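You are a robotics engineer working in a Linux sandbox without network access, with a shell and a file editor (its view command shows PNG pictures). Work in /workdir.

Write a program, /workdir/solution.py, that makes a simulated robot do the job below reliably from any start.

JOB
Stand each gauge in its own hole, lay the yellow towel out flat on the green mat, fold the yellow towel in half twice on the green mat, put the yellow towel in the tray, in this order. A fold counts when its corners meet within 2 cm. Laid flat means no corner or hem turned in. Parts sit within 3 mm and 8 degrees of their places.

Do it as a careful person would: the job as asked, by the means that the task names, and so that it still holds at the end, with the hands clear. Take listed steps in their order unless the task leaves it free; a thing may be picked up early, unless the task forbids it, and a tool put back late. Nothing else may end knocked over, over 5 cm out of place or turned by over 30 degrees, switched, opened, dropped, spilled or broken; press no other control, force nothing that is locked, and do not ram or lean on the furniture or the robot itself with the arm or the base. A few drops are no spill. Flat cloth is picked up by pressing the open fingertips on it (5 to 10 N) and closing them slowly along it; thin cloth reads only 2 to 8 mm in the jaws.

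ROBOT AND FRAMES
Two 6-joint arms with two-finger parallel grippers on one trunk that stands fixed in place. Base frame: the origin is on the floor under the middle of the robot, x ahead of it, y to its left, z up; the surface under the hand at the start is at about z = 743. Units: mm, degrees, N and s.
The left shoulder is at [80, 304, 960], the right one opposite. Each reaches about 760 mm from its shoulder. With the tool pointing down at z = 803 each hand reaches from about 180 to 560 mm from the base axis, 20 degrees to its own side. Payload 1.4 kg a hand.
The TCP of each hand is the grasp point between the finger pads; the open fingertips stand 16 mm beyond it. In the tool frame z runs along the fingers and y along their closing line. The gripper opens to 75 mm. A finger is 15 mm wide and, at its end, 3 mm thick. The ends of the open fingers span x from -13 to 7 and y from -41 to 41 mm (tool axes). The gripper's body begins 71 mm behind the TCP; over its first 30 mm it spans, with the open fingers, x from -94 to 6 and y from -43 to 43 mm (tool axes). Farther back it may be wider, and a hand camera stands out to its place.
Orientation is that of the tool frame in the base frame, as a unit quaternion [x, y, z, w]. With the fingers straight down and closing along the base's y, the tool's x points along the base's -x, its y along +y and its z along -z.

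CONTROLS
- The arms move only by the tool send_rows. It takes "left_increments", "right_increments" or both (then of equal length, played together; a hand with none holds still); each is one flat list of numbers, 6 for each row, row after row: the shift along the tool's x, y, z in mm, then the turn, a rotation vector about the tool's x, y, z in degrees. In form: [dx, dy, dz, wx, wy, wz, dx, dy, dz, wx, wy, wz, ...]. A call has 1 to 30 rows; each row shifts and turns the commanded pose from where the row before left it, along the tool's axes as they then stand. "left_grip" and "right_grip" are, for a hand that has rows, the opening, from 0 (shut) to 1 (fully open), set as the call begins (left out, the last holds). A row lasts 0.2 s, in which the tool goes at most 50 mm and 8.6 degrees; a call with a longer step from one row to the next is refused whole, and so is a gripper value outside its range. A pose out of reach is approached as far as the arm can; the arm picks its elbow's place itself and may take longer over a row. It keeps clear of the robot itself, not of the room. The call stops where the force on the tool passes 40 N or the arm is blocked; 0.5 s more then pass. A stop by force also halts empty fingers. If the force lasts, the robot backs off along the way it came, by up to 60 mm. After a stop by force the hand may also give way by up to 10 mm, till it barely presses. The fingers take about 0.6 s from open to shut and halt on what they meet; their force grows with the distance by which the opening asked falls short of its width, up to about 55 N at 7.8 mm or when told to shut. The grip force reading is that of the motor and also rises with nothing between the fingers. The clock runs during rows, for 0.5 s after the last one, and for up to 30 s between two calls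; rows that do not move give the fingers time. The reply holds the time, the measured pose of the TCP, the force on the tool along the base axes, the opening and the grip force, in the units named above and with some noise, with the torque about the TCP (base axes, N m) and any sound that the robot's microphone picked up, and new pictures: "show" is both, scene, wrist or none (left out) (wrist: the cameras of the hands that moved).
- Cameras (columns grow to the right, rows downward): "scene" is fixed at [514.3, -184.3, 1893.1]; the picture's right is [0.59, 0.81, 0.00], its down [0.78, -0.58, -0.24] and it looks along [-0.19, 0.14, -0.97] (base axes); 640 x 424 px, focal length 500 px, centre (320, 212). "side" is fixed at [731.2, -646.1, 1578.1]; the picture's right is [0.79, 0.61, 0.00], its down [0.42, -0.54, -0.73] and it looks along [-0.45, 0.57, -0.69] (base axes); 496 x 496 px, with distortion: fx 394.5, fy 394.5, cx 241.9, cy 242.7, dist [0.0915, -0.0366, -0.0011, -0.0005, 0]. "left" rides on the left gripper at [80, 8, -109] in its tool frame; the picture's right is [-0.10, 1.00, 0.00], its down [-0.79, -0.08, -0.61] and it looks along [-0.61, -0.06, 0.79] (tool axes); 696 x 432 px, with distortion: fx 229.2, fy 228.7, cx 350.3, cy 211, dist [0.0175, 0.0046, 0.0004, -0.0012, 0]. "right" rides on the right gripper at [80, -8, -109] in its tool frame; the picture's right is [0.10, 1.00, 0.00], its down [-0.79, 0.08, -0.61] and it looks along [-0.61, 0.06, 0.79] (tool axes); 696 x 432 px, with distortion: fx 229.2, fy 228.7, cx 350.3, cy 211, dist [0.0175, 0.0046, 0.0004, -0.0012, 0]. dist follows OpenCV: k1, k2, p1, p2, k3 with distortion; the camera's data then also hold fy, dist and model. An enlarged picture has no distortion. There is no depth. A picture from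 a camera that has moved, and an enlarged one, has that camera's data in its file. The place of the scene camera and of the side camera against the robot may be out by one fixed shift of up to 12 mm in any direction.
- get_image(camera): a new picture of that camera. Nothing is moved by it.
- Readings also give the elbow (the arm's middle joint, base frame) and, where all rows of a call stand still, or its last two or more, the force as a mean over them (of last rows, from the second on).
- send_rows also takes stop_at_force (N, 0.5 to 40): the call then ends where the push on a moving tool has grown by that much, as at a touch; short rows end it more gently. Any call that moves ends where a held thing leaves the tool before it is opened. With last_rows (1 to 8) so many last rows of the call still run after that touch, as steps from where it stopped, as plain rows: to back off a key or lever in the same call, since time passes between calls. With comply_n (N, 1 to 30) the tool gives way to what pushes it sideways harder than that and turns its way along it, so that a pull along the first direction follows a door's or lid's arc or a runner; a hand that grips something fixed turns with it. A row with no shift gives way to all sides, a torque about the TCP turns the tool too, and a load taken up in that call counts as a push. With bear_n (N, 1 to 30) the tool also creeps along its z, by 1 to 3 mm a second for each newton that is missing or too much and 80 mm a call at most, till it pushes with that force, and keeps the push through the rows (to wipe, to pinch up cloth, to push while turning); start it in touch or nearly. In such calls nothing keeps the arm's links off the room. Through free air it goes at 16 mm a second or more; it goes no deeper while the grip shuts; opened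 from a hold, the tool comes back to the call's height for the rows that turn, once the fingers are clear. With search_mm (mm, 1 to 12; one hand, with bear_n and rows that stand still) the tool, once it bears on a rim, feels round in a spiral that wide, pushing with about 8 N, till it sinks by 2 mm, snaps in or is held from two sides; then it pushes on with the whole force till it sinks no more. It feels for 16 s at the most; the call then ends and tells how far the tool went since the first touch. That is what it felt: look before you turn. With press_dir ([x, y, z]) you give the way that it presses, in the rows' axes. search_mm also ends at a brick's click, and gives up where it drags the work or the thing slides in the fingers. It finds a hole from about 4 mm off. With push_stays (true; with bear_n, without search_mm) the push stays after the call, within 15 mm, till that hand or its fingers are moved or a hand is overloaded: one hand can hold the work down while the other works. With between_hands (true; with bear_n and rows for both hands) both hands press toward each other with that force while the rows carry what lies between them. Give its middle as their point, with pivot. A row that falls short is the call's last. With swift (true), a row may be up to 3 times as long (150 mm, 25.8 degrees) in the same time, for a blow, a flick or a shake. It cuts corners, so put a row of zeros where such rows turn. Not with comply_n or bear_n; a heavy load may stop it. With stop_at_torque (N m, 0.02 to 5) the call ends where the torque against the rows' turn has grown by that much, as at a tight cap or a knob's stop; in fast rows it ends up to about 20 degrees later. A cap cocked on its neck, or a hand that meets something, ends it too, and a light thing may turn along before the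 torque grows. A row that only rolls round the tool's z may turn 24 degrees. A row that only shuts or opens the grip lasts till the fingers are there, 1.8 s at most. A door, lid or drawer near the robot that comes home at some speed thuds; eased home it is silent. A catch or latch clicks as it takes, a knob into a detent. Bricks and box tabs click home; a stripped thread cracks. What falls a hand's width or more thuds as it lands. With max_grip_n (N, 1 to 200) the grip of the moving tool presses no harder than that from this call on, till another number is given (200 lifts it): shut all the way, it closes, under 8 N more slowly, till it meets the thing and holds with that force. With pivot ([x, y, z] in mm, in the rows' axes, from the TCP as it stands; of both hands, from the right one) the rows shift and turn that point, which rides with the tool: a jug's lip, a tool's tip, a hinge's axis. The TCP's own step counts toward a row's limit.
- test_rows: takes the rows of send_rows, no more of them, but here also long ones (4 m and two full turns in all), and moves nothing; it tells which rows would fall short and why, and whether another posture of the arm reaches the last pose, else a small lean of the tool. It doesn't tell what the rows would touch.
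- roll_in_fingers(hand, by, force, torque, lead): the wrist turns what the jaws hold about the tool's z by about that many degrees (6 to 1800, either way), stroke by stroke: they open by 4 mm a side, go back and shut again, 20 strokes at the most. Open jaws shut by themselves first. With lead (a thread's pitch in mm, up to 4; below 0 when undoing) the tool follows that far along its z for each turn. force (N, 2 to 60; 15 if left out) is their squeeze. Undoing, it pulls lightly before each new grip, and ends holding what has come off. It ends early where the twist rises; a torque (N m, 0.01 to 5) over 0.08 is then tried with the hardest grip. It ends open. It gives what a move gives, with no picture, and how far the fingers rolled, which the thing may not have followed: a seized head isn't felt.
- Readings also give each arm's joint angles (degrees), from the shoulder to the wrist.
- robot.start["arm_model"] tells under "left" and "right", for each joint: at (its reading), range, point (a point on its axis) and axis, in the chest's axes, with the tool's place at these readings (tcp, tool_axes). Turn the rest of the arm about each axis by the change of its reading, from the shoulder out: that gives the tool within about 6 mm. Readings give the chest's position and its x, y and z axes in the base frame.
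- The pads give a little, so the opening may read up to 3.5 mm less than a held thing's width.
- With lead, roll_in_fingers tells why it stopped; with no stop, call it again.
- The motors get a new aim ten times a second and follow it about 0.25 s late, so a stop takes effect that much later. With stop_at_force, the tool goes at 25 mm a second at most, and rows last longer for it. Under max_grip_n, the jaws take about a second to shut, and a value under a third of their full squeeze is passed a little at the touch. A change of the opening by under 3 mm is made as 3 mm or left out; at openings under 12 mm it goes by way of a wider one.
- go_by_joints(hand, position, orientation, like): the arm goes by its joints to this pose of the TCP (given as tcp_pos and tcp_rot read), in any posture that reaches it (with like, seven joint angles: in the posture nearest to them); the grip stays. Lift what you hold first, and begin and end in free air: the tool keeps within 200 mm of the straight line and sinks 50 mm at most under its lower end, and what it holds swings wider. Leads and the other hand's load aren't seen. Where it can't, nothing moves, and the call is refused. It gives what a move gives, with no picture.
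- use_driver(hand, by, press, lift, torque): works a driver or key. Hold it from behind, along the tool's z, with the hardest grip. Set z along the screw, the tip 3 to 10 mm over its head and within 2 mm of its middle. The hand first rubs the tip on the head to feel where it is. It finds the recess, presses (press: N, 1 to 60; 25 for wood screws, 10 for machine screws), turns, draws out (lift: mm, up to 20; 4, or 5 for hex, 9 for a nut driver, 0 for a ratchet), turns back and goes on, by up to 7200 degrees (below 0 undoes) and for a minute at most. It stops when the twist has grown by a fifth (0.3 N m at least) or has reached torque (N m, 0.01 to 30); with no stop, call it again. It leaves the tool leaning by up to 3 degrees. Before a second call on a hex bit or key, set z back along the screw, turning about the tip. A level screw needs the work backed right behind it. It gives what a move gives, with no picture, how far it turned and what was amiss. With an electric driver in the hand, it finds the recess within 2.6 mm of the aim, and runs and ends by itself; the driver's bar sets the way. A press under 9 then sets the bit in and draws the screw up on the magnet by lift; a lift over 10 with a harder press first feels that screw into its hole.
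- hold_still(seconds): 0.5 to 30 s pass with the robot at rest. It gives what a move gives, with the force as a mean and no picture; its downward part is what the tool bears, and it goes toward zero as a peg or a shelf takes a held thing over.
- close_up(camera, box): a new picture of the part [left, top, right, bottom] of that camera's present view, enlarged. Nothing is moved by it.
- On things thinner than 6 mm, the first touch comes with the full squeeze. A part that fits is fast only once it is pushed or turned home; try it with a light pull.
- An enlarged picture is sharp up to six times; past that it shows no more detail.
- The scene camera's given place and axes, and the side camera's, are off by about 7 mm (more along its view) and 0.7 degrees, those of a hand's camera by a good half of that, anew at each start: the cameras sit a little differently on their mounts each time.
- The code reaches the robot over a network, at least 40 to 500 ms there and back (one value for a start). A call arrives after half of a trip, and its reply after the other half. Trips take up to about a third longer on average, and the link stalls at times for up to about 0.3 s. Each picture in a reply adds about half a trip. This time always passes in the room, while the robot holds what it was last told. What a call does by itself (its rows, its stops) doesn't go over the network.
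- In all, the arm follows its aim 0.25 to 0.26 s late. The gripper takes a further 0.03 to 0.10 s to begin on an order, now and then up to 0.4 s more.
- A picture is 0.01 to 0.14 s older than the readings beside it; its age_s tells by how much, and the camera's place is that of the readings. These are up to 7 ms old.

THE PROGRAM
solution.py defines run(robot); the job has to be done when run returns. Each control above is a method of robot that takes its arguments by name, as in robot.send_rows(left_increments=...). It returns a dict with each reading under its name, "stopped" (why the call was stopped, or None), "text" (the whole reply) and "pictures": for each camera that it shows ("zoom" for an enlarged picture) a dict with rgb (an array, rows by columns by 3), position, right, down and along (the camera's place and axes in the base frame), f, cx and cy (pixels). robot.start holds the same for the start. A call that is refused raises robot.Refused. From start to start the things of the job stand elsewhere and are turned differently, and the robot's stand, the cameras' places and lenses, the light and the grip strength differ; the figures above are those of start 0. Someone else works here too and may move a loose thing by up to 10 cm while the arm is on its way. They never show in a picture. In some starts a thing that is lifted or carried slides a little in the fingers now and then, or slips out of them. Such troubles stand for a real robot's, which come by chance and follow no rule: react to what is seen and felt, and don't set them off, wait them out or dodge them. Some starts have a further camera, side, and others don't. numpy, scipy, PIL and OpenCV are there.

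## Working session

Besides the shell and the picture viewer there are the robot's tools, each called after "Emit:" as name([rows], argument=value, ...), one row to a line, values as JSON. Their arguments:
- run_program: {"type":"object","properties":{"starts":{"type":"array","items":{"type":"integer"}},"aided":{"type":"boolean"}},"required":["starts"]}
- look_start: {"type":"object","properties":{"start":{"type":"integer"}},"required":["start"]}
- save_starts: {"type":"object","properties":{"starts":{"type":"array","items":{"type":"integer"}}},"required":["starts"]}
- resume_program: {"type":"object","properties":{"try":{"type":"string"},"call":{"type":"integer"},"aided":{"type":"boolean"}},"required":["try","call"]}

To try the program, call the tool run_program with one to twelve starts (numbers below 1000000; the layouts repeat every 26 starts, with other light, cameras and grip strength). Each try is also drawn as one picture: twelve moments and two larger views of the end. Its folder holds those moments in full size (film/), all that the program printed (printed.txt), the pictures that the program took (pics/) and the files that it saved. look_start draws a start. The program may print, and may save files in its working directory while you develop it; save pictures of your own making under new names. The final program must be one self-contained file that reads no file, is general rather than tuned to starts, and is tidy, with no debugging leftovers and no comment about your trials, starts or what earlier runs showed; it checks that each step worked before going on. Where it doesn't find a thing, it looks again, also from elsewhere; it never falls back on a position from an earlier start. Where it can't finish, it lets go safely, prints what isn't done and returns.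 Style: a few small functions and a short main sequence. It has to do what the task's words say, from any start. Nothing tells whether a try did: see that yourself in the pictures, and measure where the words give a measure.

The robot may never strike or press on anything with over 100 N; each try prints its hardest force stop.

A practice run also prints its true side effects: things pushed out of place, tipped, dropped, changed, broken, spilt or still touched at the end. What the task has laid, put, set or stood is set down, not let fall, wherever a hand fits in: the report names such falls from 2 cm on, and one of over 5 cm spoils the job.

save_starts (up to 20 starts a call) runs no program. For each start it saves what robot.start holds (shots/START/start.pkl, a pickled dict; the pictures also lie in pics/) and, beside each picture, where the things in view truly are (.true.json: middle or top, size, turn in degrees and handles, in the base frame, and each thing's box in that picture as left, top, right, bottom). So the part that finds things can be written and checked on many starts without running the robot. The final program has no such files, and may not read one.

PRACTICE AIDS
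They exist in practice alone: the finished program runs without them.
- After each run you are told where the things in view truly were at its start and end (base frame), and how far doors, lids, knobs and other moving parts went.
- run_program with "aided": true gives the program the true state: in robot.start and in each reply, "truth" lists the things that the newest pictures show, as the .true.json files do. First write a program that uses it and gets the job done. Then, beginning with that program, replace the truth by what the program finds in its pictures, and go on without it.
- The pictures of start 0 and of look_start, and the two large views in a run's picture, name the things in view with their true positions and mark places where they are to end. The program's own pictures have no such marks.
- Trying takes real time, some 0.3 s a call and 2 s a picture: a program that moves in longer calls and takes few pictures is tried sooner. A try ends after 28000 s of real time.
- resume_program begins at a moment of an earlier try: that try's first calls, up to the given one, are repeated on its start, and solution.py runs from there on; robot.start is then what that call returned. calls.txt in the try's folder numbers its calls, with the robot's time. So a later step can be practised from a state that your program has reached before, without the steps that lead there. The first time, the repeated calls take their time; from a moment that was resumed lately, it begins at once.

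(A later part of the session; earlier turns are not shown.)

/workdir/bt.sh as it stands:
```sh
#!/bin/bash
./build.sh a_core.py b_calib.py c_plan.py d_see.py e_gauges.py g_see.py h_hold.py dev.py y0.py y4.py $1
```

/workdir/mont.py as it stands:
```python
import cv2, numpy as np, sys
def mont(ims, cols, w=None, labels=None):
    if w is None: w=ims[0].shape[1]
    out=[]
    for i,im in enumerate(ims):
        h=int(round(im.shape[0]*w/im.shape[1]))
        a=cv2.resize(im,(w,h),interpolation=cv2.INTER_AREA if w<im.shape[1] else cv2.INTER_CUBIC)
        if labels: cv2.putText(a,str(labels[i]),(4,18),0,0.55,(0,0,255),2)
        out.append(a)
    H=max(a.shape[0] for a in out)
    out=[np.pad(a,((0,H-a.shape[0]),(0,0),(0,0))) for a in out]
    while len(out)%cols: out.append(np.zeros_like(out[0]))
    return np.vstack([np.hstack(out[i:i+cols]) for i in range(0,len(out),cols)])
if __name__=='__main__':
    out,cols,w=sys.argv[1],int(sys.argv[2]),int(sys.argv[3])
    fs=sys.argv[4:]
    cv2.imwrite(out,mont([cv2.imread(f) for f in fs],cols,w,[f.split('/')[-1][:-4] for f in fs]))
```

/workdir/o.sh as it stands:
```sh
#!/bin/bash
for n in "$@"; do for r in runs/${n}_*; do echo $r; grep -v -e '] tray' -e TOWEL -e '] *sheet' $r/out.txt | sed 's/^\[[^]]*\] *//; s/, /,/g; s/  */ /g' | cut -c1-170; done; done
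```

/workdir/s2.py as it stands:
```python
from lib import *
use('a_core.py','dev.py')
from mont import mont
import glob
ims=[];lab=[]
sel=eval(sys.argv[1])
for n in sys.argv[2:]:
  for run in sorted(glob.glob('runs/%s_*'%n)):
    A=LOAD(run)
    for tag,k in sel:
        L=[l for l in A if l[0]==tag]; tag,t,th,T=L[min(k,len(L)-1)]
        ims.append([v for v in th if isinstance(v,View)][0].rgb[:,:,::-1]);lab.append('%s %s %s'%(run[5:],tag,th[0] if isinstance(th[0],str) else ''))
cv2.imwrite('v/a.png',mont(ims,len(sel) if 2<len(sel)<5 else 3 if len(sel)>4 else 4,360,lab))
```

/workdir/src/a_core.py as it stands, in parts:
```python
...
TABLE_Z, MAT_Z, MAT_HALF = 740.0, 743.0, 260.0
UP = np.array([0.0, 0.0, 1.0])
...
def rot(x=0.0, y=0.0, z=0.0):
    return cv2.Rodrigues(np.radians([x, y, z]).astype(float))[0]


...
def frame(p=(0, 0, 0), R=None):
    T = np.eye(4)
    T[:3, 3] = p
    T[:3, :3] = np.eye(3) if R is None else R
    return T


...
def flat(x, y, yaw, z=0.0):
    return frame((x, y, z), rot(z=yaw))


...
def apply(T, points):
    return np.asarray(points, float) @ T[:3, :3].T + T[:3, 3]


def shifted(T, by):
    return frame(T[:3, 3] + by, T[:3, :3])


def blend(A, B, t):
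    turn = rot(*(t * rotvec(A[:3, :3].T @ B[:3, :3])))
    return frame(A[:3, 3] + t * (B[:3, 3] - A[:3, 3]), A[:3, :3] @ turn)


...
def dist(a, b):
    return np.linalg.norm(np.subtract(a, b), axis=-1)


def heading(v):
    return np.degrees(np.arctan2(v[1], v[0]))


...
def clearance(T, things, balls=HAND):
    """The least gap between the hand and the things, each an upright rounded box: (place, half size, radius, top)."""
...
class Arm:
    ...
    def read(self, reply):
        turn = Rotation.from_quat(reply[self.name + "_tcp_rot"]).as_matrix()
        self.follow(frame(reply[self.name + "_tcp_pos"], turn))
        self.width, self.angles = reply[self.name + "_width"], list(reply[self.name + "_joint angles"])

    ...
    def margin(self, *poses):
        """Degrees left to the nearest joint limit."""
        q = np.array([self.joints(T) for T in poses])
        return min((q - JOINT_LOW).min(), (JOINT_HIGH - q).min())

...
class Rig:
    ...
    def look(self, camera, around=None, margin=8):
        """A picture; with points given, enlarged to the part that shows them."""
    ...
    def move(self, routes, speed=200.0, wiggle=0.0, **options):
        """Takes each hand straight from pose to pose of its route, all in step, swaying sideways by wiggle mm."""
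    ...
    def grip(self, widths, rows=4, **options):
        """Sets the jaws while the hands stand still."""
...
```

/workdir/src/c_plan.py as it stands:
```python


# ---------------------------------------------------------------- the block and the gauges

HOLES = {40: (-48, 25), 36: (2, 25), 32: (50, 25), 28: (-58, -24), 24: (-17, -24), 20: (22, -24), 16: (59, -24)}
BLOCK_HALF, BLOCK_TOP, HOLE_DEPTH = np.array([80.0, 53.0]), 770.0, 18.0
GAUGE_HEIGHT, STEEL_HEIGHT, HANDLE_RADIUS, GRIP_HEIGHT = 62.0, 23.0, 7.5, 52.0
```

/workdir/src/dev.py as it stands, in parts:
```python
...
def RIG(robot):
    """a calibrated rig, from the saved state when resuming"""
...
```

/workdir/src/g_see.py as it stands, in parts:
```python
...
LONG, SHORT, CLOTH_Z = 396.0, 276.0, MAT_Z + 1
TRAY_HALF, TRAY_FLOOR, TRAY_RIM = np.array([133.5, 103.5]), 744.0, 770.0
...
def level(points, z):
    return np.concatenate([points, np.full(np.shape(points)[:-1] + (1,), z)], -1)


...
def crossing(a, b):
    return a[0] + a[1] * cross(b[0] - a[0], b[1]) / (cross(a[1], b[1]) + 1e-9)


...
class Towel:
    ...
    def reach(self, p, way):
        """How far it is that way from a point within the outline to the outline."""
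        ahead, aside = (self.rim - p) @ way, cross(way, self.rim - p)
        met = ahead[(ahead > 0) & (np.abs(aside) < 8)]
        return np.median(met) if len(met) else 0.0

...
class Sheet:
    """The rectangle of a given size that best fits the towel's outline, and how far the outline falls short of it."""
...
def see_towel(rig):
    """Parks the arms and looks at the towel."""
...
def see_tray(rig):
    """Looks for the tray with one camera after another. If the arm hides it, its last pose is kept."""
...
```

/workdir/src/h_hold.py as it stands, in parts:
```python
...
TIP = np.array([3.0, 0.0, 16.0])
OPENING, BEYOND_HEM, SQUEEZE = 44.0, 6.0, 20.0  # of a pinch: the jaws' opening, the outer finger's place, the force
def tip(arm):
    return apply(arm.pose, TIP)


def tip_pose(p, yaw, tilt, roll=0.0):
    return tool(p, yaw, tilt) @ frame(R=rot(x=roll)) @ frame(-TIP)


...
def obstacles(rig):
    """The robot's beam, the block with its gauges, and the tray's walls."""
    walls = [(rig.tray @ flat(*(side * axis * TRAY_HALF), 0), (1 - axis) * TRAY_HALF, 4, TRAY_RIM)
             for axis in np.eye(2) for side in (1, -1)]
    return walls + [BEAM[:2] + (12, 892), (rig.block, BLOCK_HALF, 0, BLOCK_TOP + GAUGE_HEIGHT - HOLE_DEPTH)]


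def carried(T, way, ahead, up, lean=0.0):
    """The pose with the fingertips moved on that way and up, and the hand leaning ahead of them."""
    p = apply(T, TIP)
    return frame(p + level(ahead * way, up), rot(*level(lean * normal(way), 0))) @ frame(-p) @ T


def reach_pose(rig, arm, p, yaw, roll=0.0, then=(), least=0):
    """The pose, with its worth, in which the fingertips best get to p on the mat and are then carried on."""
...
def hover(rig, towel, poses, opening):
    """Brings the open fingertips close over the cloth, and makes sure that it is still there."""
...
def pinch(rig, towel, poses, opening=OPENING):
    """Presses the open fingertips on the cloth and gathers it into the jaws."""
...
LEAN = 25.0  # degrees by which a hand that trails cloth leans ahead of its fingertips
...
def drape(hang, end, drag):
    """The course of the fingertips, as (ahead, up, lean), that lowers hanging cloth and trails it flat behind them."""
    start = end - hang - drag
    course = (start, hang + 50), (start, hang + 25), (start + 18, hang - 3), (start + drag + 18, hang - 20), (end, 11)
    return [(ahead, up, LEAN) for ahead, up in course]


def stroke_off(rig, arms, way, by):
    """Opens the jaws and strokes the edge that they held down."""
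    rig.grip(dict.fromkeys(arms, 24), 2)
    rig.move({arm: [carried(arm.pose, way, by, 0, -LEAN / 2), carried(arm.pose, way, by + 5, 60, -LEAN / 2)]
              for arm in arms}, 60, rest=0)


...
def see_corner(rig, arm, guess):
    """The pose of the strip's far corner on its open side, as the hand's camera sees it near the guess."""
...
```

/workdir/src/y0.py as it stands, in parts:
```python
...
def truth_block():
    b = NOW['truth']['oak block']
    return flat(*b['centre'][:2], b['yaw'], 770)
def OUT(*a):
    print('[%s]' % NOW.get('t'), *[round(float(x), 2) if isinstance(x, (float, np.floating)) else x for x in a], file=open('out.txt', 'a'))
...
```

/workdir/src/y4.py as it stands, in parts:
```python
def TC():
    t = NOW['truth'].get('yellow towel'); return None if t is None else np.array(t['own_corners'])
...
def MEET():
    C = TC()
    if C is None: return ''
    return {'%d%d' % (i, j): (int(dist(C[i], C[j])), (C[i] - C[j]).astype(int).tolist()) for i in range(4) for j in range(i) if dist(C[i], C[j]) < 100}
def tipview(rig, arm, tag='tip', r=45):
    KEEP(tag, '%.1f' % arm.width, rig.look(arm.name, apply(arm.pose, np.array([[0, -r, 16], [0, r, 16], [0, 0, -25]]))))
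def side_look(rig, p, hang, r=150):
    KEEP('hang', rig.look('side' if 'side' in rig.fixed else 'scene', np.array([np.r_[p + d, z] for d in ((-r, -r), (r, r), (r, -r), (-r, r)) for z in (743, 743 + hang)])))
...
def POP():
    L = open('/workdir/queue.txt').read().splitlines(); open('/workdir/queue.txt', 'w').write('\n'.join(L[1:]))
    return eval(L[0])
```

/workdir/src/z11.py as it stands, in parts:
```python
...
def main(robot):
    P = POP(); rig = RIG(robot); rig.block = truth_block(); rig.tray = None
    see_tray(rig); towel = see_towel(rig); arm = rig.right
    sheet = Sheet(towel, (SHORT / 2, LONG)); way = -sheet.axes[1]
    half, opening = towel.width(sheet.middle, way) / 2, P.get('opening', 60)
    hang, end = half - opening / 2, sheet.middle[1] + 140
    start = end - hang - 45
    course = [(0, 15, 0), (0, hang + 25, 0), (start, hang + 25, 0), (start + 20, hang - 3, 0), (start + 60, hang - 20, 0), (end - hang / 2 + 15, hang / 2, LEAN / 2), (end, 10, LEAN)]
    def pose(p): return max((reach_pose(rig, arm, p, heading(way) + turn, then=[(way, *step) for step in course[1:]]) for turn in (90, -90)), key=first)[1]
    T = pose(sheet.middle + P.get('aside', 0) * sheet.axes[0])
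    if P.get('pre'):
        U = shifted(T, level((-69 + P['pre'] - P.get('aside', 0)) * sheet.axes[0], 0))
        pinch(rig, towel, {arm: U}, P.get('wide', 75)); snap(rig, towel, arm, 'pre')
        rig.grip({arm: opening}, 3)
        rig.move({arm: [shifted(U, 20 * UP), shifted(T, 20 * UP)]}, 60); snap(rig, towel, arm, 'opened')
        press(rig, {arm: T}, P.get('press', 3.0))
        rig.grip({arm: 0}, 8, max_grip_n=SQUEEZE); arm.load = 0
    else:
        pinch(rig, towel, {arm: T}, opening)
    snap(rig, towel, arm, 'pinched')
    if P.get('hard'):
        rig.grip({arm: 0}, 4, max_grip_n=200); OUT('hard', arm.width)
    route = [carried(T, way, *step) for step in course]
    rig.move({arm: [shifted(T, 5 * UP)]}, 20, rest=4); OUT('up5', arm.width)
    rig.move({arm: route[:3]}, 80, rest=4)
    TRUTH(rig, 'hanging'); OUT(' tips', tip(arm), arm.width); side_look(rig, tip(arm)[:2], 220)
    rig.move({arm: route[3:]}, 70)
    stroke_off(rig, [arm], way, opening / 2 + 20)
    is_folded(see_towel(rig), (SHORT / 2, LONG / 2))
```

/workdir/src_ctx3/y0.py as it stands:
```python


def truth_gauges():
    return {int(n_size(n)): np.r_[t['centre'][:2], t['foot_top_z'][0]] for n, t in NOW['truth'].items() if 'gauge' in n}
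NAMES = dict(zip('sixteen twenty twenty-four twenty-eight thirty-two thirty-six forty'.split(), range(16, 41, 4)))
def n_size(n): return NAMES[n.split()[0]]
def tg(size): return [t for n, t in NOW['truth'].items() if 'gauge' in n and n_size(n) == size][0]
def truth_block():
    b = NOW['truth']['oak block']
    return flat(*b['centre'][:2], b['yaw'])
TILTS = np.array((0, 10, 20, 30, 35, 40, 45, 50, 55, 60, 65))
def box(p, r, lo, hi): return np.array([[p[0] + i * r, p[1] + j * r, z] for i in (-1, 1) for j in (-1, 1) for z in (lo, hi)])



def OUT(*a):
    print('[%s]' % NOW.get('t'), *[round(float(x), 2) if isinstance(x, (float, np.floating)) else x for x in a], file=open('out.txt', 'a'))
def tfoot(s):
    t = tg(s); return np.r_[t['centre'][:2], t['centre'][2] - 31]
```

View /workdir/v/a.png

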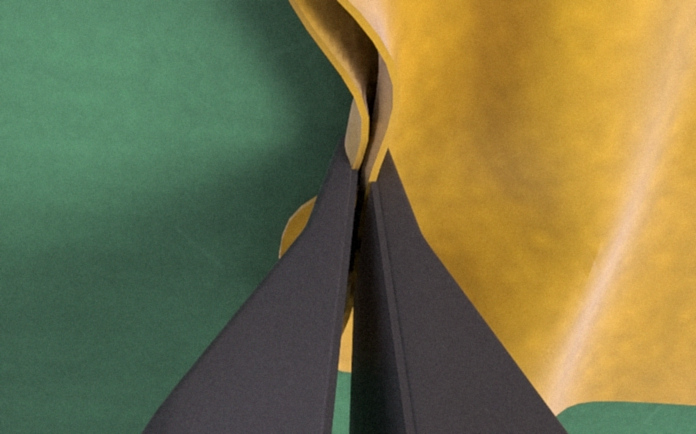

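```bash
cd /workdir; cat > src/z24.py <<'E'

P = dict(over=35, gap=36, lean=50, side=66, depth=28, low=10, do='rf')
def leaning(p, way, up, lean, opening=None):
    T = carried(tip_pose(level(p, MAT_Z), heading(way) - 90, 0), way, 0, up, -lean)
    return T if opening is None else T @ frame((0, opening / 2 + 3, 0))
def M(tag, rig):
    rig.look('scene'); C = TC()
    if 'm' not in P: P['m'] = np.argsort(-C[:, 1])[:2]
    m = C[P['m']].mean(0)
    OUT(tag, 'max', int(dist(C[:, None], C).max()), (C - m * (1, 1, 0) - (0, 0, 744)).astype(int).tolist(), m[:2].astype(int), rig.right.width)
def rehang(rig, towel):
    sheet = Sheet(towel, (SHORT / 2, LONG)); way = -sheet.axes[0]; opening = 32; spots = {}; tray = see_tray(rig)
    for arm in rig.arms:
        out = arm.side * sheet.axes[1]
        p = sheet.middle + (towel.reach(sheet.middle + 45 * way, out) - 18) * out
        spots[arm] = p + (towel.reach(p, way) - (opening / 2 - 8)) * way
    hang, span = SHORT / 2 - (opening - 8), dist(*spots.values())
    poses = {}
    for arm, p in spots.items():
        worth, poses[arm] = max((reach_pose(rig, arm, p, heading(way) + turn, -3 * np.sign(turn), then=[(way, 0, 150, LEAN)]) for turn in (90, -90)), key=first)
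    pinch(rig, towel, poses, opening)
    x = max(350, tray[0, 3] - TRAY_HALF[0] + 50) - tray[0, 3]
    course = drape(hang, 0, 45); routes = {}
    for arm, T in poses.items():
        p = apply(tray, (x, TRAY_HALF[1] - P['over'] + 18 + (span + 3) * (arm is rig.left), 0))
        U = frame(level(p[:2], MAT_Z), rot(z=heading(tray[:, 0]) - sheet.yaw)) @ frame(-apply(T, TIP)) @ T
        rim = (TRAY_RIM - MAT_Z, 6) if arm is rig.right else (0, 0)
        routes[arm] = [carried(T, way, 0, 15), carried(T, way, 0, SHORT / 2 + 20, LEAN)] + [shifted(carried(U, -tray[:2, 0], *step), (k > 3) * (rim[0] * UP + rim[1] * tray[:3, 1]) + 10 * UP * (k < 2)) for k, step in enumerate(course)]
    OUT(' margins', [arm.margin(*r) for arm, r in routes.items()], span)
    rig.move({arm: route[:3] for arm, route in routes.items()}, 80, rest=4)
    OUT(' w', [a.width for a in poses])
    rig.move({arm: route[3:] for arm, route in routes.items()}, 70)
    stroke_off(rig, poses, -tray[:2, 0], opening / 2 + 12)
def flap2(arm, corner, depth):
    def route(lean, roll):
        course = ((-300, 150, -0.5), (-208, 150, 0), (-165, 125, 0.4), (-100, 55, 0.75), (-depth - 30, 25, 1), (-depth, P['low'], 1))
        R = [corner @ frame((-P['side'], ahead, MAT_Z + height), rot(y=-max(share, 0) * roll) @ rot(x=-share * lean)) @ tip_pose((0, 0, 0), 0, 0) for ahead, height, share in course]
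        return R + [R[-1] @ frame((0, -8, 0)), R[-1] @ frame((0, -8, -depth - 15)), shifted(R[-1] @ frame((0, -8, -depth - 15)), (0, -20, 50))]
    leans = sorted(product(range(10, 60, 5), (0, 15, 30)), key=lambda angles: angles[1] / 3 - angles[0])
    best = max(leans, key=lambda angles: min(arm.margin(*route(*angles)[3:-1]), 1)); OUT(' lean', best)
    return route(*best)
def fold2(rig, towel):
    arm, sheet = rig.right, Sheet(towel, (SHORT / 2, LONG)); tray = see_tray(rig); out, way = sheet.axes; w = tray[:2, 1]
    wall = crossing((sheet.middle, way), (apply(tray, (0, TRAY_HALF[1], 0))[:2], tray[:2, 0]))
    wall = wall + (towel.reach(wall + 40 * way, out) - P['side']) * out
    depth = LONG - towel.reach(wall, way) - 8
    side_look(rig, wall, 20, 90)
    route = [leaning(wall - d * w, w, up, P['lean'], P['gap']) for d, up in ((62, 10), (58, 5), (12, 5), (14, 18))]
    OUT('SCOOP', 'seen', towel.reach(wall, -way), 'depth', depth, arm.margin(*route), min(clearance(T, obstacles(rig)) for T in route))
    hover(rig, None, {arm: route[0]}, P['gap'])
    rig.move({arm: route[:2]}, 40, rest=1); rig.move({arm: route[2:]}, 40); tipview(rig, arm, 'hang', 60)
    rig.grip({arm: 0}, 6, max_grip_n=SQUEEZE); tipview(rig, arm, 'hang', 60); M(' clamped', rig); OUT('  tip', tip(arm) - level(wall, TRAY_RIM))
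    corner = flat(*(wall + P['side'] * out + (rig.mat[1] + 5 - wall[1]) / way[1] * way), sheet.yaw)
    rig.move({arm: [shifted(arm.pose, 15 * UP)] + flap2(arm, corner, depth)[:2]}, 100)
    route = flap2(arm, see_corner(rig, arm, corner), depth)
    rig.move({arm: route[2:6]}, 70); M(' laid', rig); side_look(rig, tip(arm)[:2], 20, 80)
    rig.move({arm: route[6:7]}, 60, grips={arm: 16}, rest=3)
    rig.move({arm: route[7:]}, 60, rest=0)
def main(robot):
    q = POP(); P.update(q); OUT(q); rig = RIG(robot); rig.block = truth_block(); rig.tray = None
    see_tray(rig)
    for step in P['do']:
        towel = see_towel(rig); OUT('NOW', MEET())
        dict(r=rehang, f=fold2)[step](rig, towel)
    see_towel(rig); M('END', rig)
E
./bt.sh z24.py; cat > queue.txt <<'E'
dict()
dict()
E
```

```text
(no output)
```

Emit:
resume_program(try="054_start8", call=102, aided=true)

```text
start 8: the program ran to its end; ended at 229 s after 17 calls; force stops 0; side effects: shop towel is still touched; picture: runs/102_start8/film.png
truly, at the start (base frame, mm): oak block middle [532.0, 297.0, 755.0], turned -72.0 degrees; sixteen millimetre gauge middle [416.0, 358.0, 771.0], turned -154.0 degrees; twenty millimetre gauge middle [356.0, 326.0, 771.0], turned -8.0 degrees; twenty-four millimetre gauge middle [359.0, 259.0, 771.0], turned -20.0 degrees; twenty-eight millimetre gauge middle [295.0, 363.0, 771.0], turned 137.0 degrees; thirty-two millimetre gauge middle [416.0, 302.0, 771.0], turned 71.0 degrees; thirty-six millimetre gauge middle [380.0, 416.0, 771.0], turned 33.0 degrees; forty millimetre gauge middle [601.0, 451.0, 771.0], turned -25.0 degrees; yellow towel middle [364.0, -148.0, 764.0], its own corners [[345.0, -200.0, 744.0], [413.0, -244.0, 757.0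], [444.0, -191.0, 744.0], [337.0, 3.0, 744.0]], 27% lying open; green mat top [505.0, -50.0, 743.0], turned -90.0 degrees; tray top [420.0, -435.0, 744.0], turned -90.0 degrees
truly, at the end (base frame, mm): oak block middle [532.0, 297.0, 755.0], turned -72.0 degrees; sixteen millimetre gauge middle [416.0, 358.0, 771.0], turned -154.0 degrees; twenty millimetre gauge middle [356.0, 326.0, 771.0], turned -8.0 degrees; twenty-four millimetre gauge middle [359.0, 259.0, 771.0], turned -20.0 degrees; twenty-eight millimetre gauge middle [295.0, 363.0, 771.0], turned 137.0 degrees; thirty-two millimetre gauge middle [416.0, 302.0, 771.0], turned 71.0 degrees; thirty-six millimetre gauge middle [380.0, 416.0, 771.0], turned 33.0 degrees; forty millimetre gauge middle [601.0, 451.0, 771.0], turned -25.0 degrees; yellow towel middle [388.0, -20.0, 753.0], its own corners [[467.0, -210.0, 744.0], [434.0, -210.0, 746.0], [432.0, 175.0, 752.0], [428.0, 179.0, 752.0]], 47% lying open; green mat top [505.0, -50.0, 743.0], turned -90.0 degrees; tray top [420.0, -435.0, 744.0], turned -90.0 degrees; tray middle [420.0, -435.0, 755.0], turned -90.0 degrees
[17 229s] STOPPED stopped in row 5 (right hand): the held thing left the tool; the commanded pose is now the measured one
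CRASH Failed('stopped in row 5 (right hand): the held thing left the tool; the commanded pose is now the measured one') [('rehang', 2051), ('move', 418), ('play', 391)]
real 58 cpu 1
```

```bash
cd /workdir; ./o.sh 102; python3 s2.py "[('towel',1),('hang',0),('hang',1),('hang',2),('hang',3),('towel',2)]" 102
```

```text
runs/102_start8
{}
NOW {'10': (7,[-3,7,2]),'32': (4,[-2,2,-4])}
pinch left 3.1 [-1.2 0.4] [ 8.8 -0.1 -1.5] tilt 3
pinch right 13.9 [-2.4 -1. ] [ 2.2 -0. -0.5] tilt 3
margins [np.float64(33.27378036117276),np.float64(15.365120555977924)] 364.69Traceback (most recent call last):
  File "/workdir/s2.py", line 11, in <module>
    L=[l for l in A if l[0]==tag]; tag,t,th,T=L[min(k,len(L)-1)]
                                              ~^^^^^^^^^^^^^^^^^
IndexError: list index out of range
```

View /workdir/v/a.png

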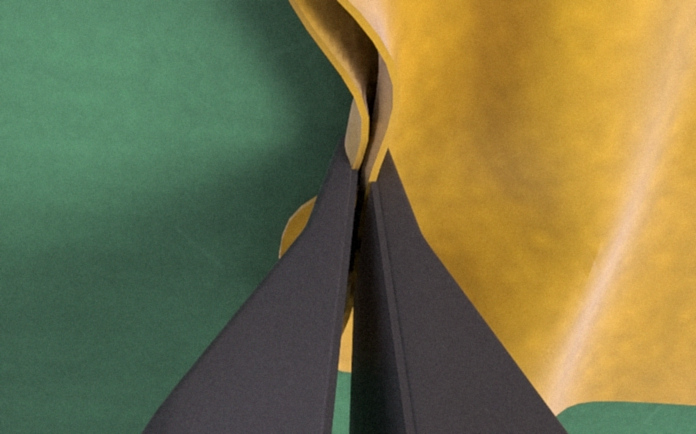

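```bash
cd /workdir; for r in runs/054_*; do echo $r $(grep -e 'DONE' $r/out.txt | tr '\n' ' '); grep FOLDED $r/out.txt | head -1 | cut -c1-170; done; grep -n "" runs/054_start8/calls.txt | sed -n 84,104p | cut -c1-110
```

```text
runs/054_start0 [142 274s] DONE FLAT [165 317s] DONE fold 1 [185 356s] DONE fold 2
[165 317s] FOLDED (138.0, 396.0) [-1.3  2.1  4.3  2.1] {'10': (23, [-17, -16, 1]), '32': (6, [2, 6, -1])}
runs/054_start1
runs/054_start10
runs/054_start11 [110 237s] DONE FLAT [132 286s] DONE fold 1
[132 286s] FOLDED (138.0, 396.0) [1.  1.9 4.3 3.7] {'10': (7, [1, -2, -7]), '32': (9, [1, 9, 0])}
runs/054_start12 [110 201s] DONE FLAT [132 244s] DONE fold 1
[132 244s] FOLDED (138.0, 396.0) [0.1 0.5 4.2 3.4] {'10': (28, [-16, 0, 23]), '32': (5, [-5, 2, -1])}
runs/054_start2 [146 279s] DONE FLAT [169 323s] DONE fold 1 [282 576s] DONE FLAT [305 620s] DONE fold 1
[169 323s] FOLDED (138.0, 396.0) [1.7 2.4 7.6 4.2] {'10': (4, [4, 2, 0]), '32': (14, [-12, -4, -6])}
runs/054_start3 [186 412s] DONE FLAT [208 461s] DONE fold 1
[208 461s] FOLDED (138.0, 396.0) [0.1 1.  5.1 3.2] {'10': (2, [-1, -2, 0]), '32': (3, [-3, 2, 0])}
runs/054_start4 [226 446s] DONE FLAT [248 488s] DONE fold 1 [268 527s] DONE fold 2 [291 565s] DONE tray
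[248 488s] FOLDED (138.0, 396.0) [ 0.6 -0.1  5.5 -1.1] {'10': (13, [-5, 2, -12]), '32': (3, [2, 3, 0])}
runs/054_start5 [69 140s] DONE FLAT [92 187s] DONE fold 1 [112 229s] DONE fold 2 [216 456s] DONE FLAT [238 502s] DONE fold 1
[92 187s] FOLDED (138.0, 396.0) [-0.2  1.1  4.9  4.2] {'10': (2, [1, -2, 1]), '32': (4, [-4, 2, 0])}
runs/054_start7 [101 184s] DONE FLAT [123 228s] DONE fold 1 [143 268s] DONE fold 2 [166 310s] DONE tray
[123 228s] FOLDED (138.0, 396.0) [1.5 1.8 5.6 6.6] {'10': (4, [2, -4, 0]), '32': (4, [-4, 1, -1])}
runs/054_start8 [82 162s] DONE FLAT [104 205s] DONE fold 1
[104 205s] FOLDED (138.0, 396.0) [1.4 1.  4.6 2.6] {'10': (7, [-3, 7, 2]), '32': (4, [-2, 2, -4])}
runs/054_start9 [196 464s] DONE FLAT [218 515s] DONE fold 1 [238 562s] DONE fold 2
[218 515s] FOLDED (138.0, 396.0) [0.9 3.  4.4 3.9] {'10': (9, [0, 1, -9]), '32': (23, [-14, -16, 11])}
84:84 170.6 s send_rows
85:85 170.6 s close_up
86:86 172.2 s send_rows
87:87 173.6 s send_rows
88:88 174.6 s send_rows
89:89 175.6 s send_rows
90:90 180.5 s send_rows
91:91 180.6 s get_image
92:92 180.7 s close_up
93:93 180.8 s get_image
94:94 180.8 s get_image
95:95 186.3 s send_rows
96:96 186.3 s get_image
97:97 191.6 s send_rows
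98:98 191.6 s get_image
99:99 193.2 s send_rows
100:100 196.2 s send_rows
101:101 202.8 s send_rows
102:102 204.8 s send_rows
103:103 204.8 s close_up
104:104 204.9 s close_up
```

```bash
cd /workdir; python3 - <<'E'
s=open('src/z24.py').read()
a=s.index('def rehang'); b=s.index('def flap2')
new='''def fold1(rig, towel):
    sheet, tray = Sheet(towel, (SHORT, LONG)), see_tray(rig); way = -sheet.axes[0]
    ends = {arm: arm.side * sheet.axes[1] for arm in rig.arms}
    spots = {arm: sheet.middle + (towel.reach(sheet.middle, out) - 18) * out for arm, out in ends.items()}
    hang, span = SHORT / 2 - OPENING / 2, dist(*spots.values())
    course = [(0, 15, 0), (0, SHORT / 2 + 10, LEAN)] + drape(hang, sheet.middle[0] - 345, 45)
    poses = {}
    for arm, p in spots.items():
        worth, poses[arm] = max((reach_pose(rig, arm, p, heading(way) + turn, then=[(way, *step) for step in course[1:]]) for turn in (90, -90)), key=first)
    pinch(rig, towel, poses)
    routes = {arm: [carried(shifted(T, level(2 * ends[arm], 0)), way, *step) for step in course] for arm, T in poses.items()}
    rig.move({arm: route[:3] for arm, route in routes.items()}, 80, rest=4)
    rig.move({arm: route[3:] for arm, route in routes.items()}, 70, rest=5); rig.look('scene'); OUT(' on mat', MEET())
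    x = max(345, tray[0, 3] - TRAY_HALF[0] + 50) - tray[0, 3]
    course = drape(hang, 0, 45)
    for arm, T in poses.items():
        p = apply(tray, (x, TRAY_HALF[1] - P['over'] + 18 + (span + 4) * (arm is rig.left), 0))
        U = frame(level(p[:2], MAT_Z), rot(z=heading(tray[:, 0]) - sheet.yaw)) @ frame(-apply(T, TIP)) @ T
        rim = (TRAY_RIM - MAT_Z - 6, 6) if arm is rig.right else (0, 0)
        routes[arm] = [carried(routes[arm][-1], way, -40, hang + 20)] + [shifted(carried(U, -tray[:2, 0], *step), (k > 3) * (rim[0] * UP + rim[1] * tray[:3, 1]) + 10 * UP * (k < 2)) for k, step in enumerate(course)]
    OUT(' margins', [int(arm.margin(*r)) for arm, r in routes.items()], span)
    rig.move({arm: route[:2] for arm, route in routes.items()}, 80, rest=4)
    OUT(' w', [a.width for a in poses])
    rig.move({arm: route[2:] for arm, route in routes.items()}, 70)
    stroke_off(rig, poses, -tray[:2, 0], OPENING / 2 + 20)
'''
s=s[:a]+new+s[b:]
s=s.replace('r=rehang','r=fold1')
open('src/z25.py','w').write(s)
E
./bt.sh z25.py
```

```text
(no output)
```

Emit:
resume_program(try="054_start8", call=80, aided=true)

```text
start 8: the program ran to its end; ended at 251 s after 46 calls; force stops 0; side effects: none; picture: runs/103_start8/film.png
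truly, at the start (base frame, mm): oak block middle [532.0, 297.0, 755.0], turned -72.0 degrees; sixteen millimetre gauge middle [416.0, 358.0, 771.0], turned -154.0 degrees; twenty millimetre gauge middle [356.0, 326.0, 771.0], turned -8.0 degrees; twenty-four millimetre gauge middle [359.0, 259.0, 771.0], turned -20.0 degrees; twenty-eight millimetre gauge middle [295.0, 363.0, 771.0], turned 137.0 degrees; thirty-two millimetre gauge middle [416.0, 302.0, 771.0], turned 71.0 degrees; thirty-six millimetre gauge middle [380.0, 416.0, 771.0], turned 33.0 degrees; forty millimetre gauge middle [601.0, 451.0, 771.0], turned -25.0 degrees; yellow towel middle [364.0, -148.0, 764.0], its own corners [[345.0, -200.0, 744.0], [413.0, -244.0, 757.0], [444.0, -191.0, 744.0], [337.0, 3.0, 744.0]], 27% lying open; green mat top [505.0, -50.0, 743.0], turned -90.0 degrees; tray top [420.0, -435.0, 744.0], turned -90.0 degrees
truly, at the end (base frame, mm): oak block middle [532.0, 297.0, 755.0], turned -72.0 degrees; sixteen millimetre gauge middle [416.0, 358.0, 771.0], turned -154.0 degrees; twenty millimetre gauge middle [356.0, 326.0, 771.0], turned -8.0 degrees; twenty-four millimetre gauge middle [359.0, 259.0, 771.0], turned -20.0 degrees; twenty-eight millimetre gauge middle [295.0, 363.0, 771.0], turned 137.0 degrees; thirty-two millimetre gauge middle [416.0, 302.0, 771.0], turned 71.0 degrees; thirty-six millimetre gauge middle [380.0, 416.0, 771.0], turned 33.0 degrees; forty millimetre gauge middle [601.0, 451.0, 771.0], turned -25.0 degrees; yellow towel middle [400.0, -160.0, 748.0], its own corners [[411.0, -326.0, 768.0], [443.0, -337.0, 784.0], [463.0, 28.0, 757.0], [461.0, 27.0, 754.0]], 47% lying open; green mat top [505.0, -50.0, 743.0], turned -90.0 degrees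; tray top [420.0, -435.0, 744.0], turned -90.0 degrees; tray middle [420.0, -435.0, 755.0], turned -90.0 degrees
real 179 cpu 3
```

```bash
cd /workdir; ./o.sh 103; python3 s2.py "[('towel',1),('hang',0),('hang',1),('hang',2),('hang',3),('towel',2)]" 103
```

```text
runs/103_start8
{}
NOW {}
pinch left 2.5 [-1.6 1.6] [ 1.5 1.2 -2.4] tilt 0
pinch right 2.5 [-1.6 0.1] [ 0. 1.6 -1.4] tilt 0
on mat {'10': (8,[-1,8,2]),'32': (4,[-3,1,-3])}
margins [28,17] 364.8
w [2.5,2.5]
NOW {'10': (37,[35,-14,4]),'32': (4,[-2,-1,-4])}
SCOOP seen 37.52 depth 20.77 7.59 1.61
clamped max 369 [[-52,-356,24],[-20,-367,39],[1,0,12],[-1,0,8]] [463 30] 0.0
tip [ 0.2 -3.7 6.4]
lean (35,15)
corner [-3.3 80.7] 0.86 [465.4 34.6]
corner [-104.1 48.4] -251.36 [364.7 2.3]
corner [ -4.2 -158.2] -81.03 [ 464.5 -204.3]
corner [ -82.7 -173.3] -174.49 [ 386.1 -219.4]
lean (35,15)
laid max 369 [[-52,-356,24],[-20,-367,39],[1,0,12],[-1,0,8]] [463 30] 0.0
END max 366 [[-51,-353,24],[-19,-364,40],[1,0,13],[-1,0,10]] [462 27] 16.1
```

View /workdir/v/a.png

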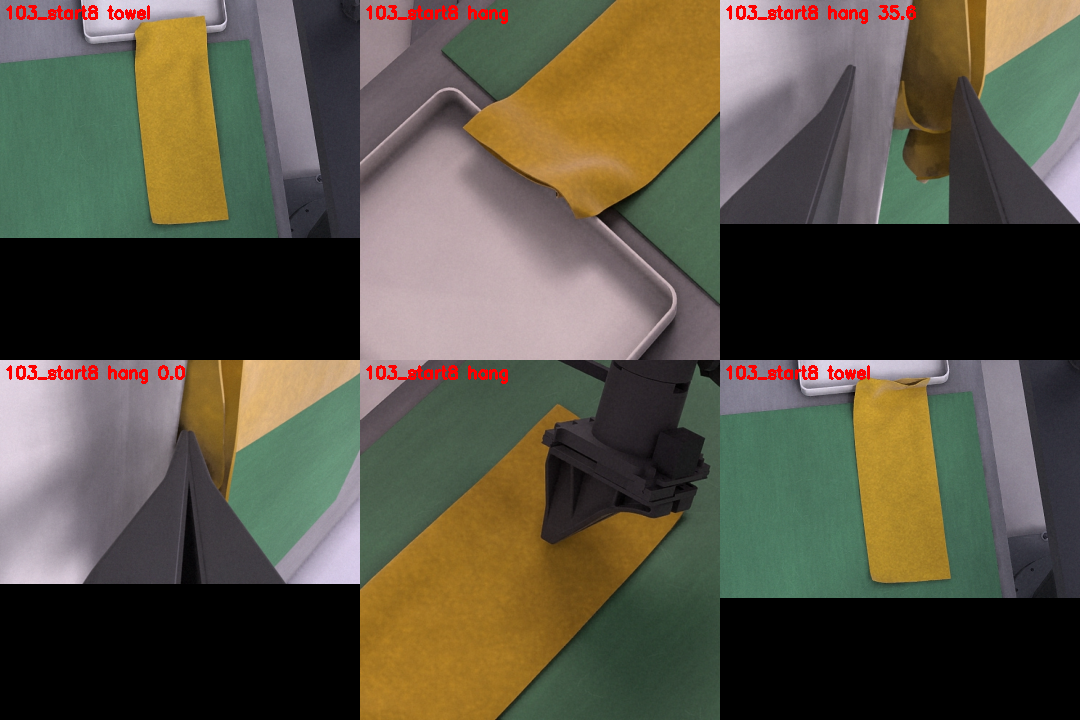

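```bash
cd /workdir; for r in runs/054_start{8,5,7,11,12,0,3,2,4,9}; do echo $r; grep -B3 -m1 'DONE FLAT' $r/out.txt | grep TOWEL | cut -c1-140;  grep -B4 -m1 'DONE fold 1' $r/out.txt | grep TOWEL | cut -c1-140; done
```

```text
runs/054_start8
[82 162s] TOWEL 1.0 0.99 [[292, -226, 744], [556, -212, 744], [554, 169, 749], [285, 162, 744]] [264, 381, 269, 388]
[104 205s] TOWEL 0.51 0.52 [[467, -225, 744], [464, -218, 746], [459, 165, 755], [457, 167, 751]] [7, 383, 4, 392]
runs/054_start5
[69 140s] TOWEL 0.99 0.98 [[284, -212, 744], [553, -215, 744], [557, 170, 747], [291, 179, 744]] [269, 385, 266, 391]
[92 187s] TOWEL 0.51 0.51 [[460, -215, 744], [461, -217, 745], [464, 172, 753], [460, 174, 753]] [2, 389, 4, 389]
runs/054_start7
[101 184s] TOWEL 0.99 0.99 [[315, -186, 747], [584, -185, 744], [572, 204, 744], [302, 197, 744]] [269, 389, 270, 383]
[123 228s] TOWEL 0.51 0.51 [[467, -186, 744], [469, -190, 744], [458, 200, 755], [454, 201, 754]] [4, 390, 4, 387]
runs/054_start11
[110 237s] TOWEL 1.0 1.0 [[560, 173, 753], [289, 155, 744], [310, -235, 744], [584, -215, 744]] [271, 390, 274, 388]
[132 286s] TOWEL 0.51 0.52 [[451, 168, 751], [452, 166, 744], [473, -227, 744], [474, -218, 744]] [7, 393, 9, 386]
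runs/054_start12
[110 201s] TOWEL 0.99 0.99 [[314, -239, 744], [571, -236, 765], [584, 149, 745], [310, 155, 744]] [257, 385, 274, 394]
[132 244s] TOWEL 0.51 0.5 [[462, -240, 744], [446, -240, 767], [465, 150, 753], [460, 152, 752]] [28, 390, 5, 392]
runs/054_start0
[142 274s] TOWEL 1.01 1.0 [[559, 211, 744], [289, 205, 744], [292, -183, 744], [558, -175, 748]] [270, 388, 266, 386]
[165 317s] TOWEL 0.51 0.51 [[460, 209, 745], [443, 193, 746], [462, -183, 750], [464, -177, 749]] [23, 376, 6, 386]
runs/054_start3
[186 412s] TOWEL 1.01 1.0 [[338, -235, 744], [611, -216, 744], [585, 175, 744], [312, 160, 744]] [273, 391, 273, 395]
[208 461s] TOWEL 0.51 0.51 [[475, -228, 745], [474, -230, 745], [453, 161, 753], [450, 163, 753]] [2, 391, 3, 391]
runs/054_start2
[146 279s] TOWEL 1.01 1.0 [[278, -258, 746], [532, -234, 744], [536, 143, 744], [267, 128, 744]] [255, 377, 269, 386]
[169 323s] TOWEL 0.52 0.51 [[465, -253, 744], [469, -251, 744], [456, 134, 762], [444, 130, 756]] [4, 385, 14, 383]
runs/054_start4
[226 446s] TOWEL 1.01 1.0 [[587, 176, 744], [321, 176, 755], [311, -211, 744], [582, -210, 744]] [266, 387, 271, 386]
[248 488s] TOWEL 0.51 0.52 [[468, 172, 756], [463, 174, 744], [457, -215, 746], [459, -212, 746]] [13, 389, 3, 384]
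runs/054_start9
[196 464s] TOWEL 1.0 1.0 [[569, -205, 752], [298, -196, 756], [307, 194, 744], [565, 172, 755]] [271, 390, 259, 377]
[218 515s] TOWEL 0.51 0.51 [[460, -203, 753], [460, -202, 744], [469, 190, 746], [455, 174, 757]] [9, 392, 23, 377]
```

```bash
cd /workdir; python3 - <<'E'
s=open('src/z25.py').read()
s=s.replace("x = max(345, tray[0, 3] - TRAY_HALF[0] + 50) - tray[0, 3]\n    course = drape(hang, 0, 45)","x = max(320, tray[0, 3] - 75) - tray[0, 3]\n    course = [(-hang - 75, hang + 45, LEAN), (-hang - 75, hang + 25, LEAN), (-hang - 45, hang + 3, LEAN), (-hang + 18, hang - 25, LEAN), (0, 11, LEAN)]")
s=s.replace("(k > 3) * (rim[0] * UP + rim[1] * tray[:3, 1]) + 10 * UP * (k < 2))","rim[0] * UP + rim[1] * tray[:3, 1] * (0.5 + 0.5 * (k > 3)))")
s=s.replace("(TRAY_RIM - MAT_Z - 6, 6)","(TRAY_RIM - MAT_Z - 2, 6)")
s=s.replace("gap=36","gap=60")
s=s.replace("((62, 10), (58, 5), (12, 5), (14, 18))","((66, 24), (62, 17), (30, 17), (17, 19))")
s=s.replace("rig.grip({arm: 0}, 6, max_grip_n=SQUEEZE)","rig.grip({arm: 0}, 8, max_grip_n=SQUEEZE)")
open('src/z25.py','w').write(s)
E
./bt.sh z25.py
```

```text
(no output)
```

Emit:
resume_program(try="054_start8", call=80, aided=true)

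```text
start 8: the program ran to its end; ended at 162 s after 0 calls; force stops 0; side effects: none; picture: runs/104_start8/film.png
truly, at the start (base frame, mm): oak block middle [532.0, 297.0, 755.0], turned -72.0 degrees; sixteen millimetre gauge middle [416.0, 358.0, 771.0], turned -154.0 degrees; twenty millimetre gauge middle [356.0, 326.0, 771.0], turned -8.0 degrees; twenty-four millimetre gauge middle [359.0, 259.0, 771.0], turned -20.0 degrees; twenty-eight millimetre gauge middle [295.0, 363.0, 771.0], turned 137.0 degrees; thirty-two millimetre gauge middle [416.0, 302.0, 771.0], turned 71.0 degrees; thirty-six millimetre gauge middle [380.0, 416.0, 771.0], turned 33.0 degrees; forty millimetre gauge middle [601.0, 451.0, 771.0], turned -25.0 degrees; yellow towel middle [364.0, -148.0, 764.0], its own corners [[345.0, -200.0, 744.0], [413.0, -244.0, 757.0], [444.0, -191.0, 744.0], [337.0, 3.0, 744.0]], 27% lying open; green mat top [505.0, -50.0, 743.0], turned -90.0 degrees; tray top [420.0, -435.0, 744.0], turned -90.0 degrees
truly, at the end (base frame, mm): oak block middle [532.0, 297.0, 755.0], turned -72.0 degrees; sixteen millimetre gauge middle [416.0, 358.0, 771.0], turned -154.0 degrees; twenty millimetre gauge middle [356.0, 326.0, 771.0], turned -8.0 degrees; twenty-four millimetre gauge middle [359.0, 259.0, 771.0], turned -20.0 degrees; twenty-eight millimetre gauge middle [295.0, 363.0, 771.0], turned 137.0 degrees; thirty-two millimetre gauge middle [416.0, 302.0, 771.0], turned 71.0 degrees; thirty-six millimetre gauge middle [380.0, 416.0, 771.0], turned 33.0 degrees; forty millimetre gauge middle [601.0, 451.0, 771.0], turned -25.0 degrees; yellow towel middle [423.0, -25.0, 744.0], its own corners [[292.0, -226.0, 744.0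], [556.0, -212.0, 744.0], [554.0, 169.0, 749.0], [285.0, 162.0, 744.0]], 99% lying open; green mat top [505.0, -50.0, 743.0], turned -90.0 degrees; tray top [420.0, -435.0, 744.0], turned -90.0 degrees; tray middle [420.0, -435.0, 755.0], turned -90.0 degrees
CRASH IndexError('list index out of range') [('run', 1931), ('main', 2083), ('POP', 2021)]
real 0 cpu 1
```

```bash
cd /workdir; ./o.sh 104; python3 s2.py "[('towel',1),('hang',0),('hang',1),('hang',2),('hang',3),('towel',2)]" 104
```

```text
runs/104_start8grep: runs/104_start8/out.txt: No such file or directory
Traceback (most recent call last):
  File "/workdir/s2.py", line 11, in <module>
    L=[l for l in A if l[0]==tag]; tag,t,th,T=L[min(k,len(L)-1)]
                                              ~^^^^^^^^^^^^^^^^^
IndexError: list index out of range
```

View /workdir/v/a.png

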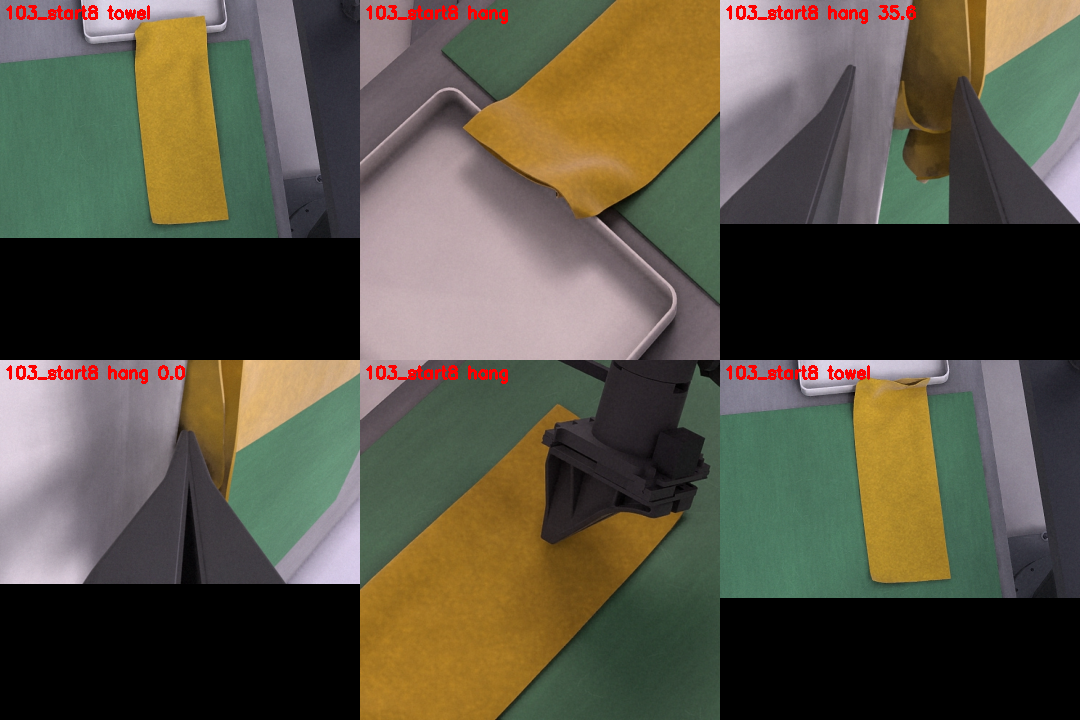

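```bash
cd /workdir; sed -i 's/    return eval(L\[0\])/    return eval(L[0]) if L and L[0].strip() else {}/' src/y4.py; ./bt.sh z25.py
```

```text
(no output)
```

Emit:
resume_program(try="054_start8", call=80, aided=true)

```text
start 8: the program ran to its end; ended at 254 s after 46 calls; force stops 0; side effects: none; picture: runs/105_start8/film.png
truly, at the start (base frame, mm): oak block middle [532.0, 297.0, 755.0], turned -72.0 degrees; sixteen millimetre gauge middle [416.0, 358.0, 771.0], turned -154.0 degrees; twenty millimetre gauge middle [356.0, 326.0, 771.0], turned -8.0 degrees; twenty-four millimetre gauge middle [359.0, 259.0, 771.0], turned -20.0 degrees; twenty-eight millimetre gauge middle [295.0, 363.0, 771.0], turned 137.0 degrees; thirty-two millimetre gauge middle [416.0, 302.0, 771.0], turned 71.0 degrees; thirty-six millimetre gauge middle [380.0, 416.0, 771.0], turned 33.0 degrees; forty millimetre gauge middle [601.0, 451.0, 771.0], turned -25.0 degrees; yellow towel middle [364.0, -148.0, 764.0], its own corners [[345.0, -200.0, 744.0], [413.0, -244.0, 757.0], [444.0, -191.0, 744.0], [337.0, 3.0, 744.0]], 27% lying open; green mat top [505.0, -50.0, 743.0], turned -90.0 degrees; tray top [420.0, -435.0, 744.0], turned -90.0 degrees
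truly, at the end (base frame, mm): oak block middle [532.0, 297.0, 755.0], turned -72.0 degrees; sixteen millimetre gauge middle [416.0, 358.0, 771.0], turned -154.0 degrees; twenty millimetre gauge middle [356.0, 326.0, 771.0], turned -8.0 degrees; twenty-four millimetre gauge middle [359.0, 259.0, 771.0], turned -20.0 degrees; twenty-eight millimetre gauge middle [295.0, 363.0, 771.0], turned 137.0 degrees; thirty-two millimetre gauge middle [416.0, 302.0, 771.0], turned 71.0 degrees; thirty-six millimetre gauge middle [380.0, 416.0, 771.0], turned 33.0 degrees; forty millimetre gauge middle [601.0, 451.0, 771.0], turned -25.0 degrees; yellow towel middle [396.0, -124.0, 747.0], its own corners [[452.0, -36.0, 761.0], [451.0, -41.0, 757.0], [457.0, -26.0, 750.0], [456.0, -25.0, 748.0]], 25% lying open; green mat top [505.0, -50.0, 743.0], turned -90.0 degrees; tray top [420.0, -435.0, 744.0], turned -90.0 degrees; tray middle [420.0, -435.0, 755.0], turned -90.0 degrees
real 239 cpu 3
```

```bash
cd /workdir; ./o.sh 105; python3 s2.py "[('towel',1),('hang',0),('hang',1),('hang',2),('hang',3),('towel',2)]" 105
```

```text
runs/105_start8
{}
NOW {}
pinch left 2.5 [-2.1 0.5] [ 0.2 0.2 -2.4] tilt 0
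pinch right 2.5 [-0.7 -1. ] [ 0.2 -0.5 -1.4] tilt 0
on mat {'10': (9,[-2,9,2]),'32': (3,[-2,2,-2])}
margins [21,17] 364.8
w [2.5,2.5]
NOW {'10': (24,[24,5,0]),'32': (3,[-1,0,-3])}
SCOOP seen 36.65 depth 20.16 6.29 4.92
clamped max 375 [[-28,-374,31],[-8,-366,37],[0,0,11],[0,0,8]] [457 31] 2.5
tip [-0.9 3.9 15.3]
lean (35,15)
corner [-6. 19.9] 1.85 [456.4 -25.8]
lean (35,15)
laid max 34 [[-8,-19,37],[-9,-23,29],[0,0,11],[0,0,9]] [456 -27] 2.5
END max 19 [[-4,-10,17],[-5,-15,13],[0,0,6],[0,0,4]] [456 -25] 15.5
```

View /workdir/v/a.png

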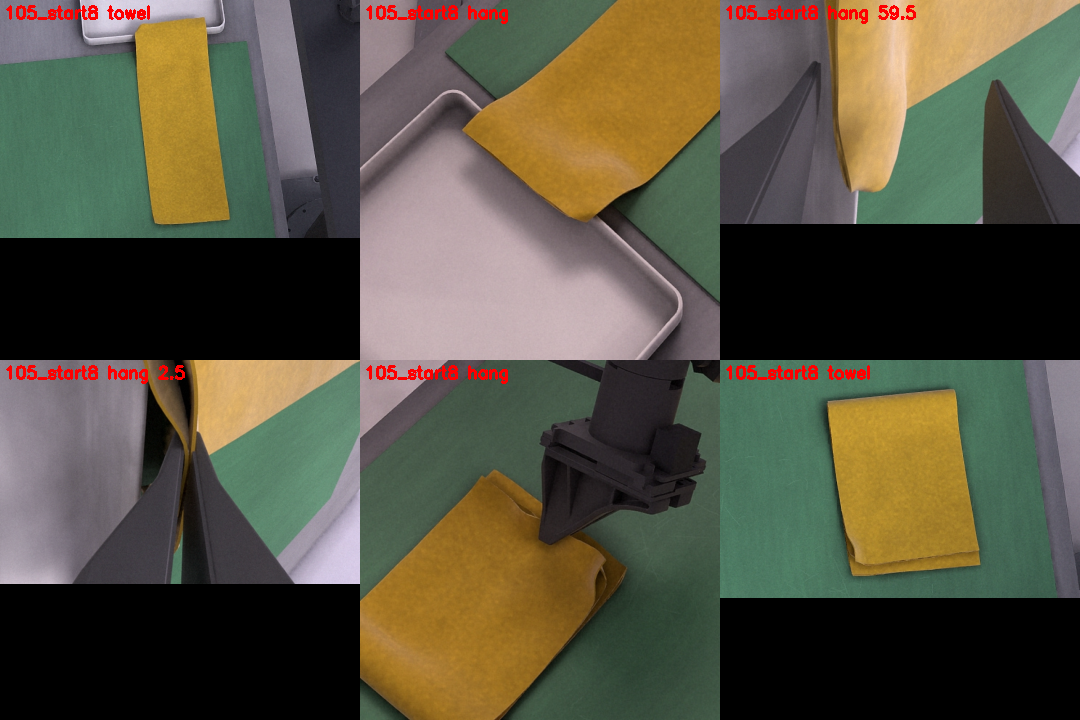

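```bash
cd /workdir; python3 - <<'E'
s=open('src/z25.py').read()
s=s.replace("""    rig.move({arm: route[2:] for arm, route in routes.items()}, 70)
    stroke""","""    if P.get('film'):
        for k in range(2, len(course) + 1):
            for t in ((1,) if k < 3 else (0.5, 1) if k < 4 else (0.33, 0.66, 1)):
                rig.move({arm: [blend(route[k - 1], route[k], t)] for arm, route in routes.items()}, 70, rest=1)
                side_look(rig, apply(tray, (x + 130, TRAY_HALF[1], 0))[:2], 70, 55); C = TC(); OUT('  step', k, t, C[np.argsort(C[:, 1])[:2]].astype(int).tolist(), tip(rig.right).astype(int))
    else: rig.move({arm: route[2:] for arm, route in routes.items()}, 70)
    stroke""")
open('src/z25.py','w').write(s)
E
./bt.sh z25.py; echo "dict(film=1,do='r')" > queue.txt
```

```text
(no output)
```

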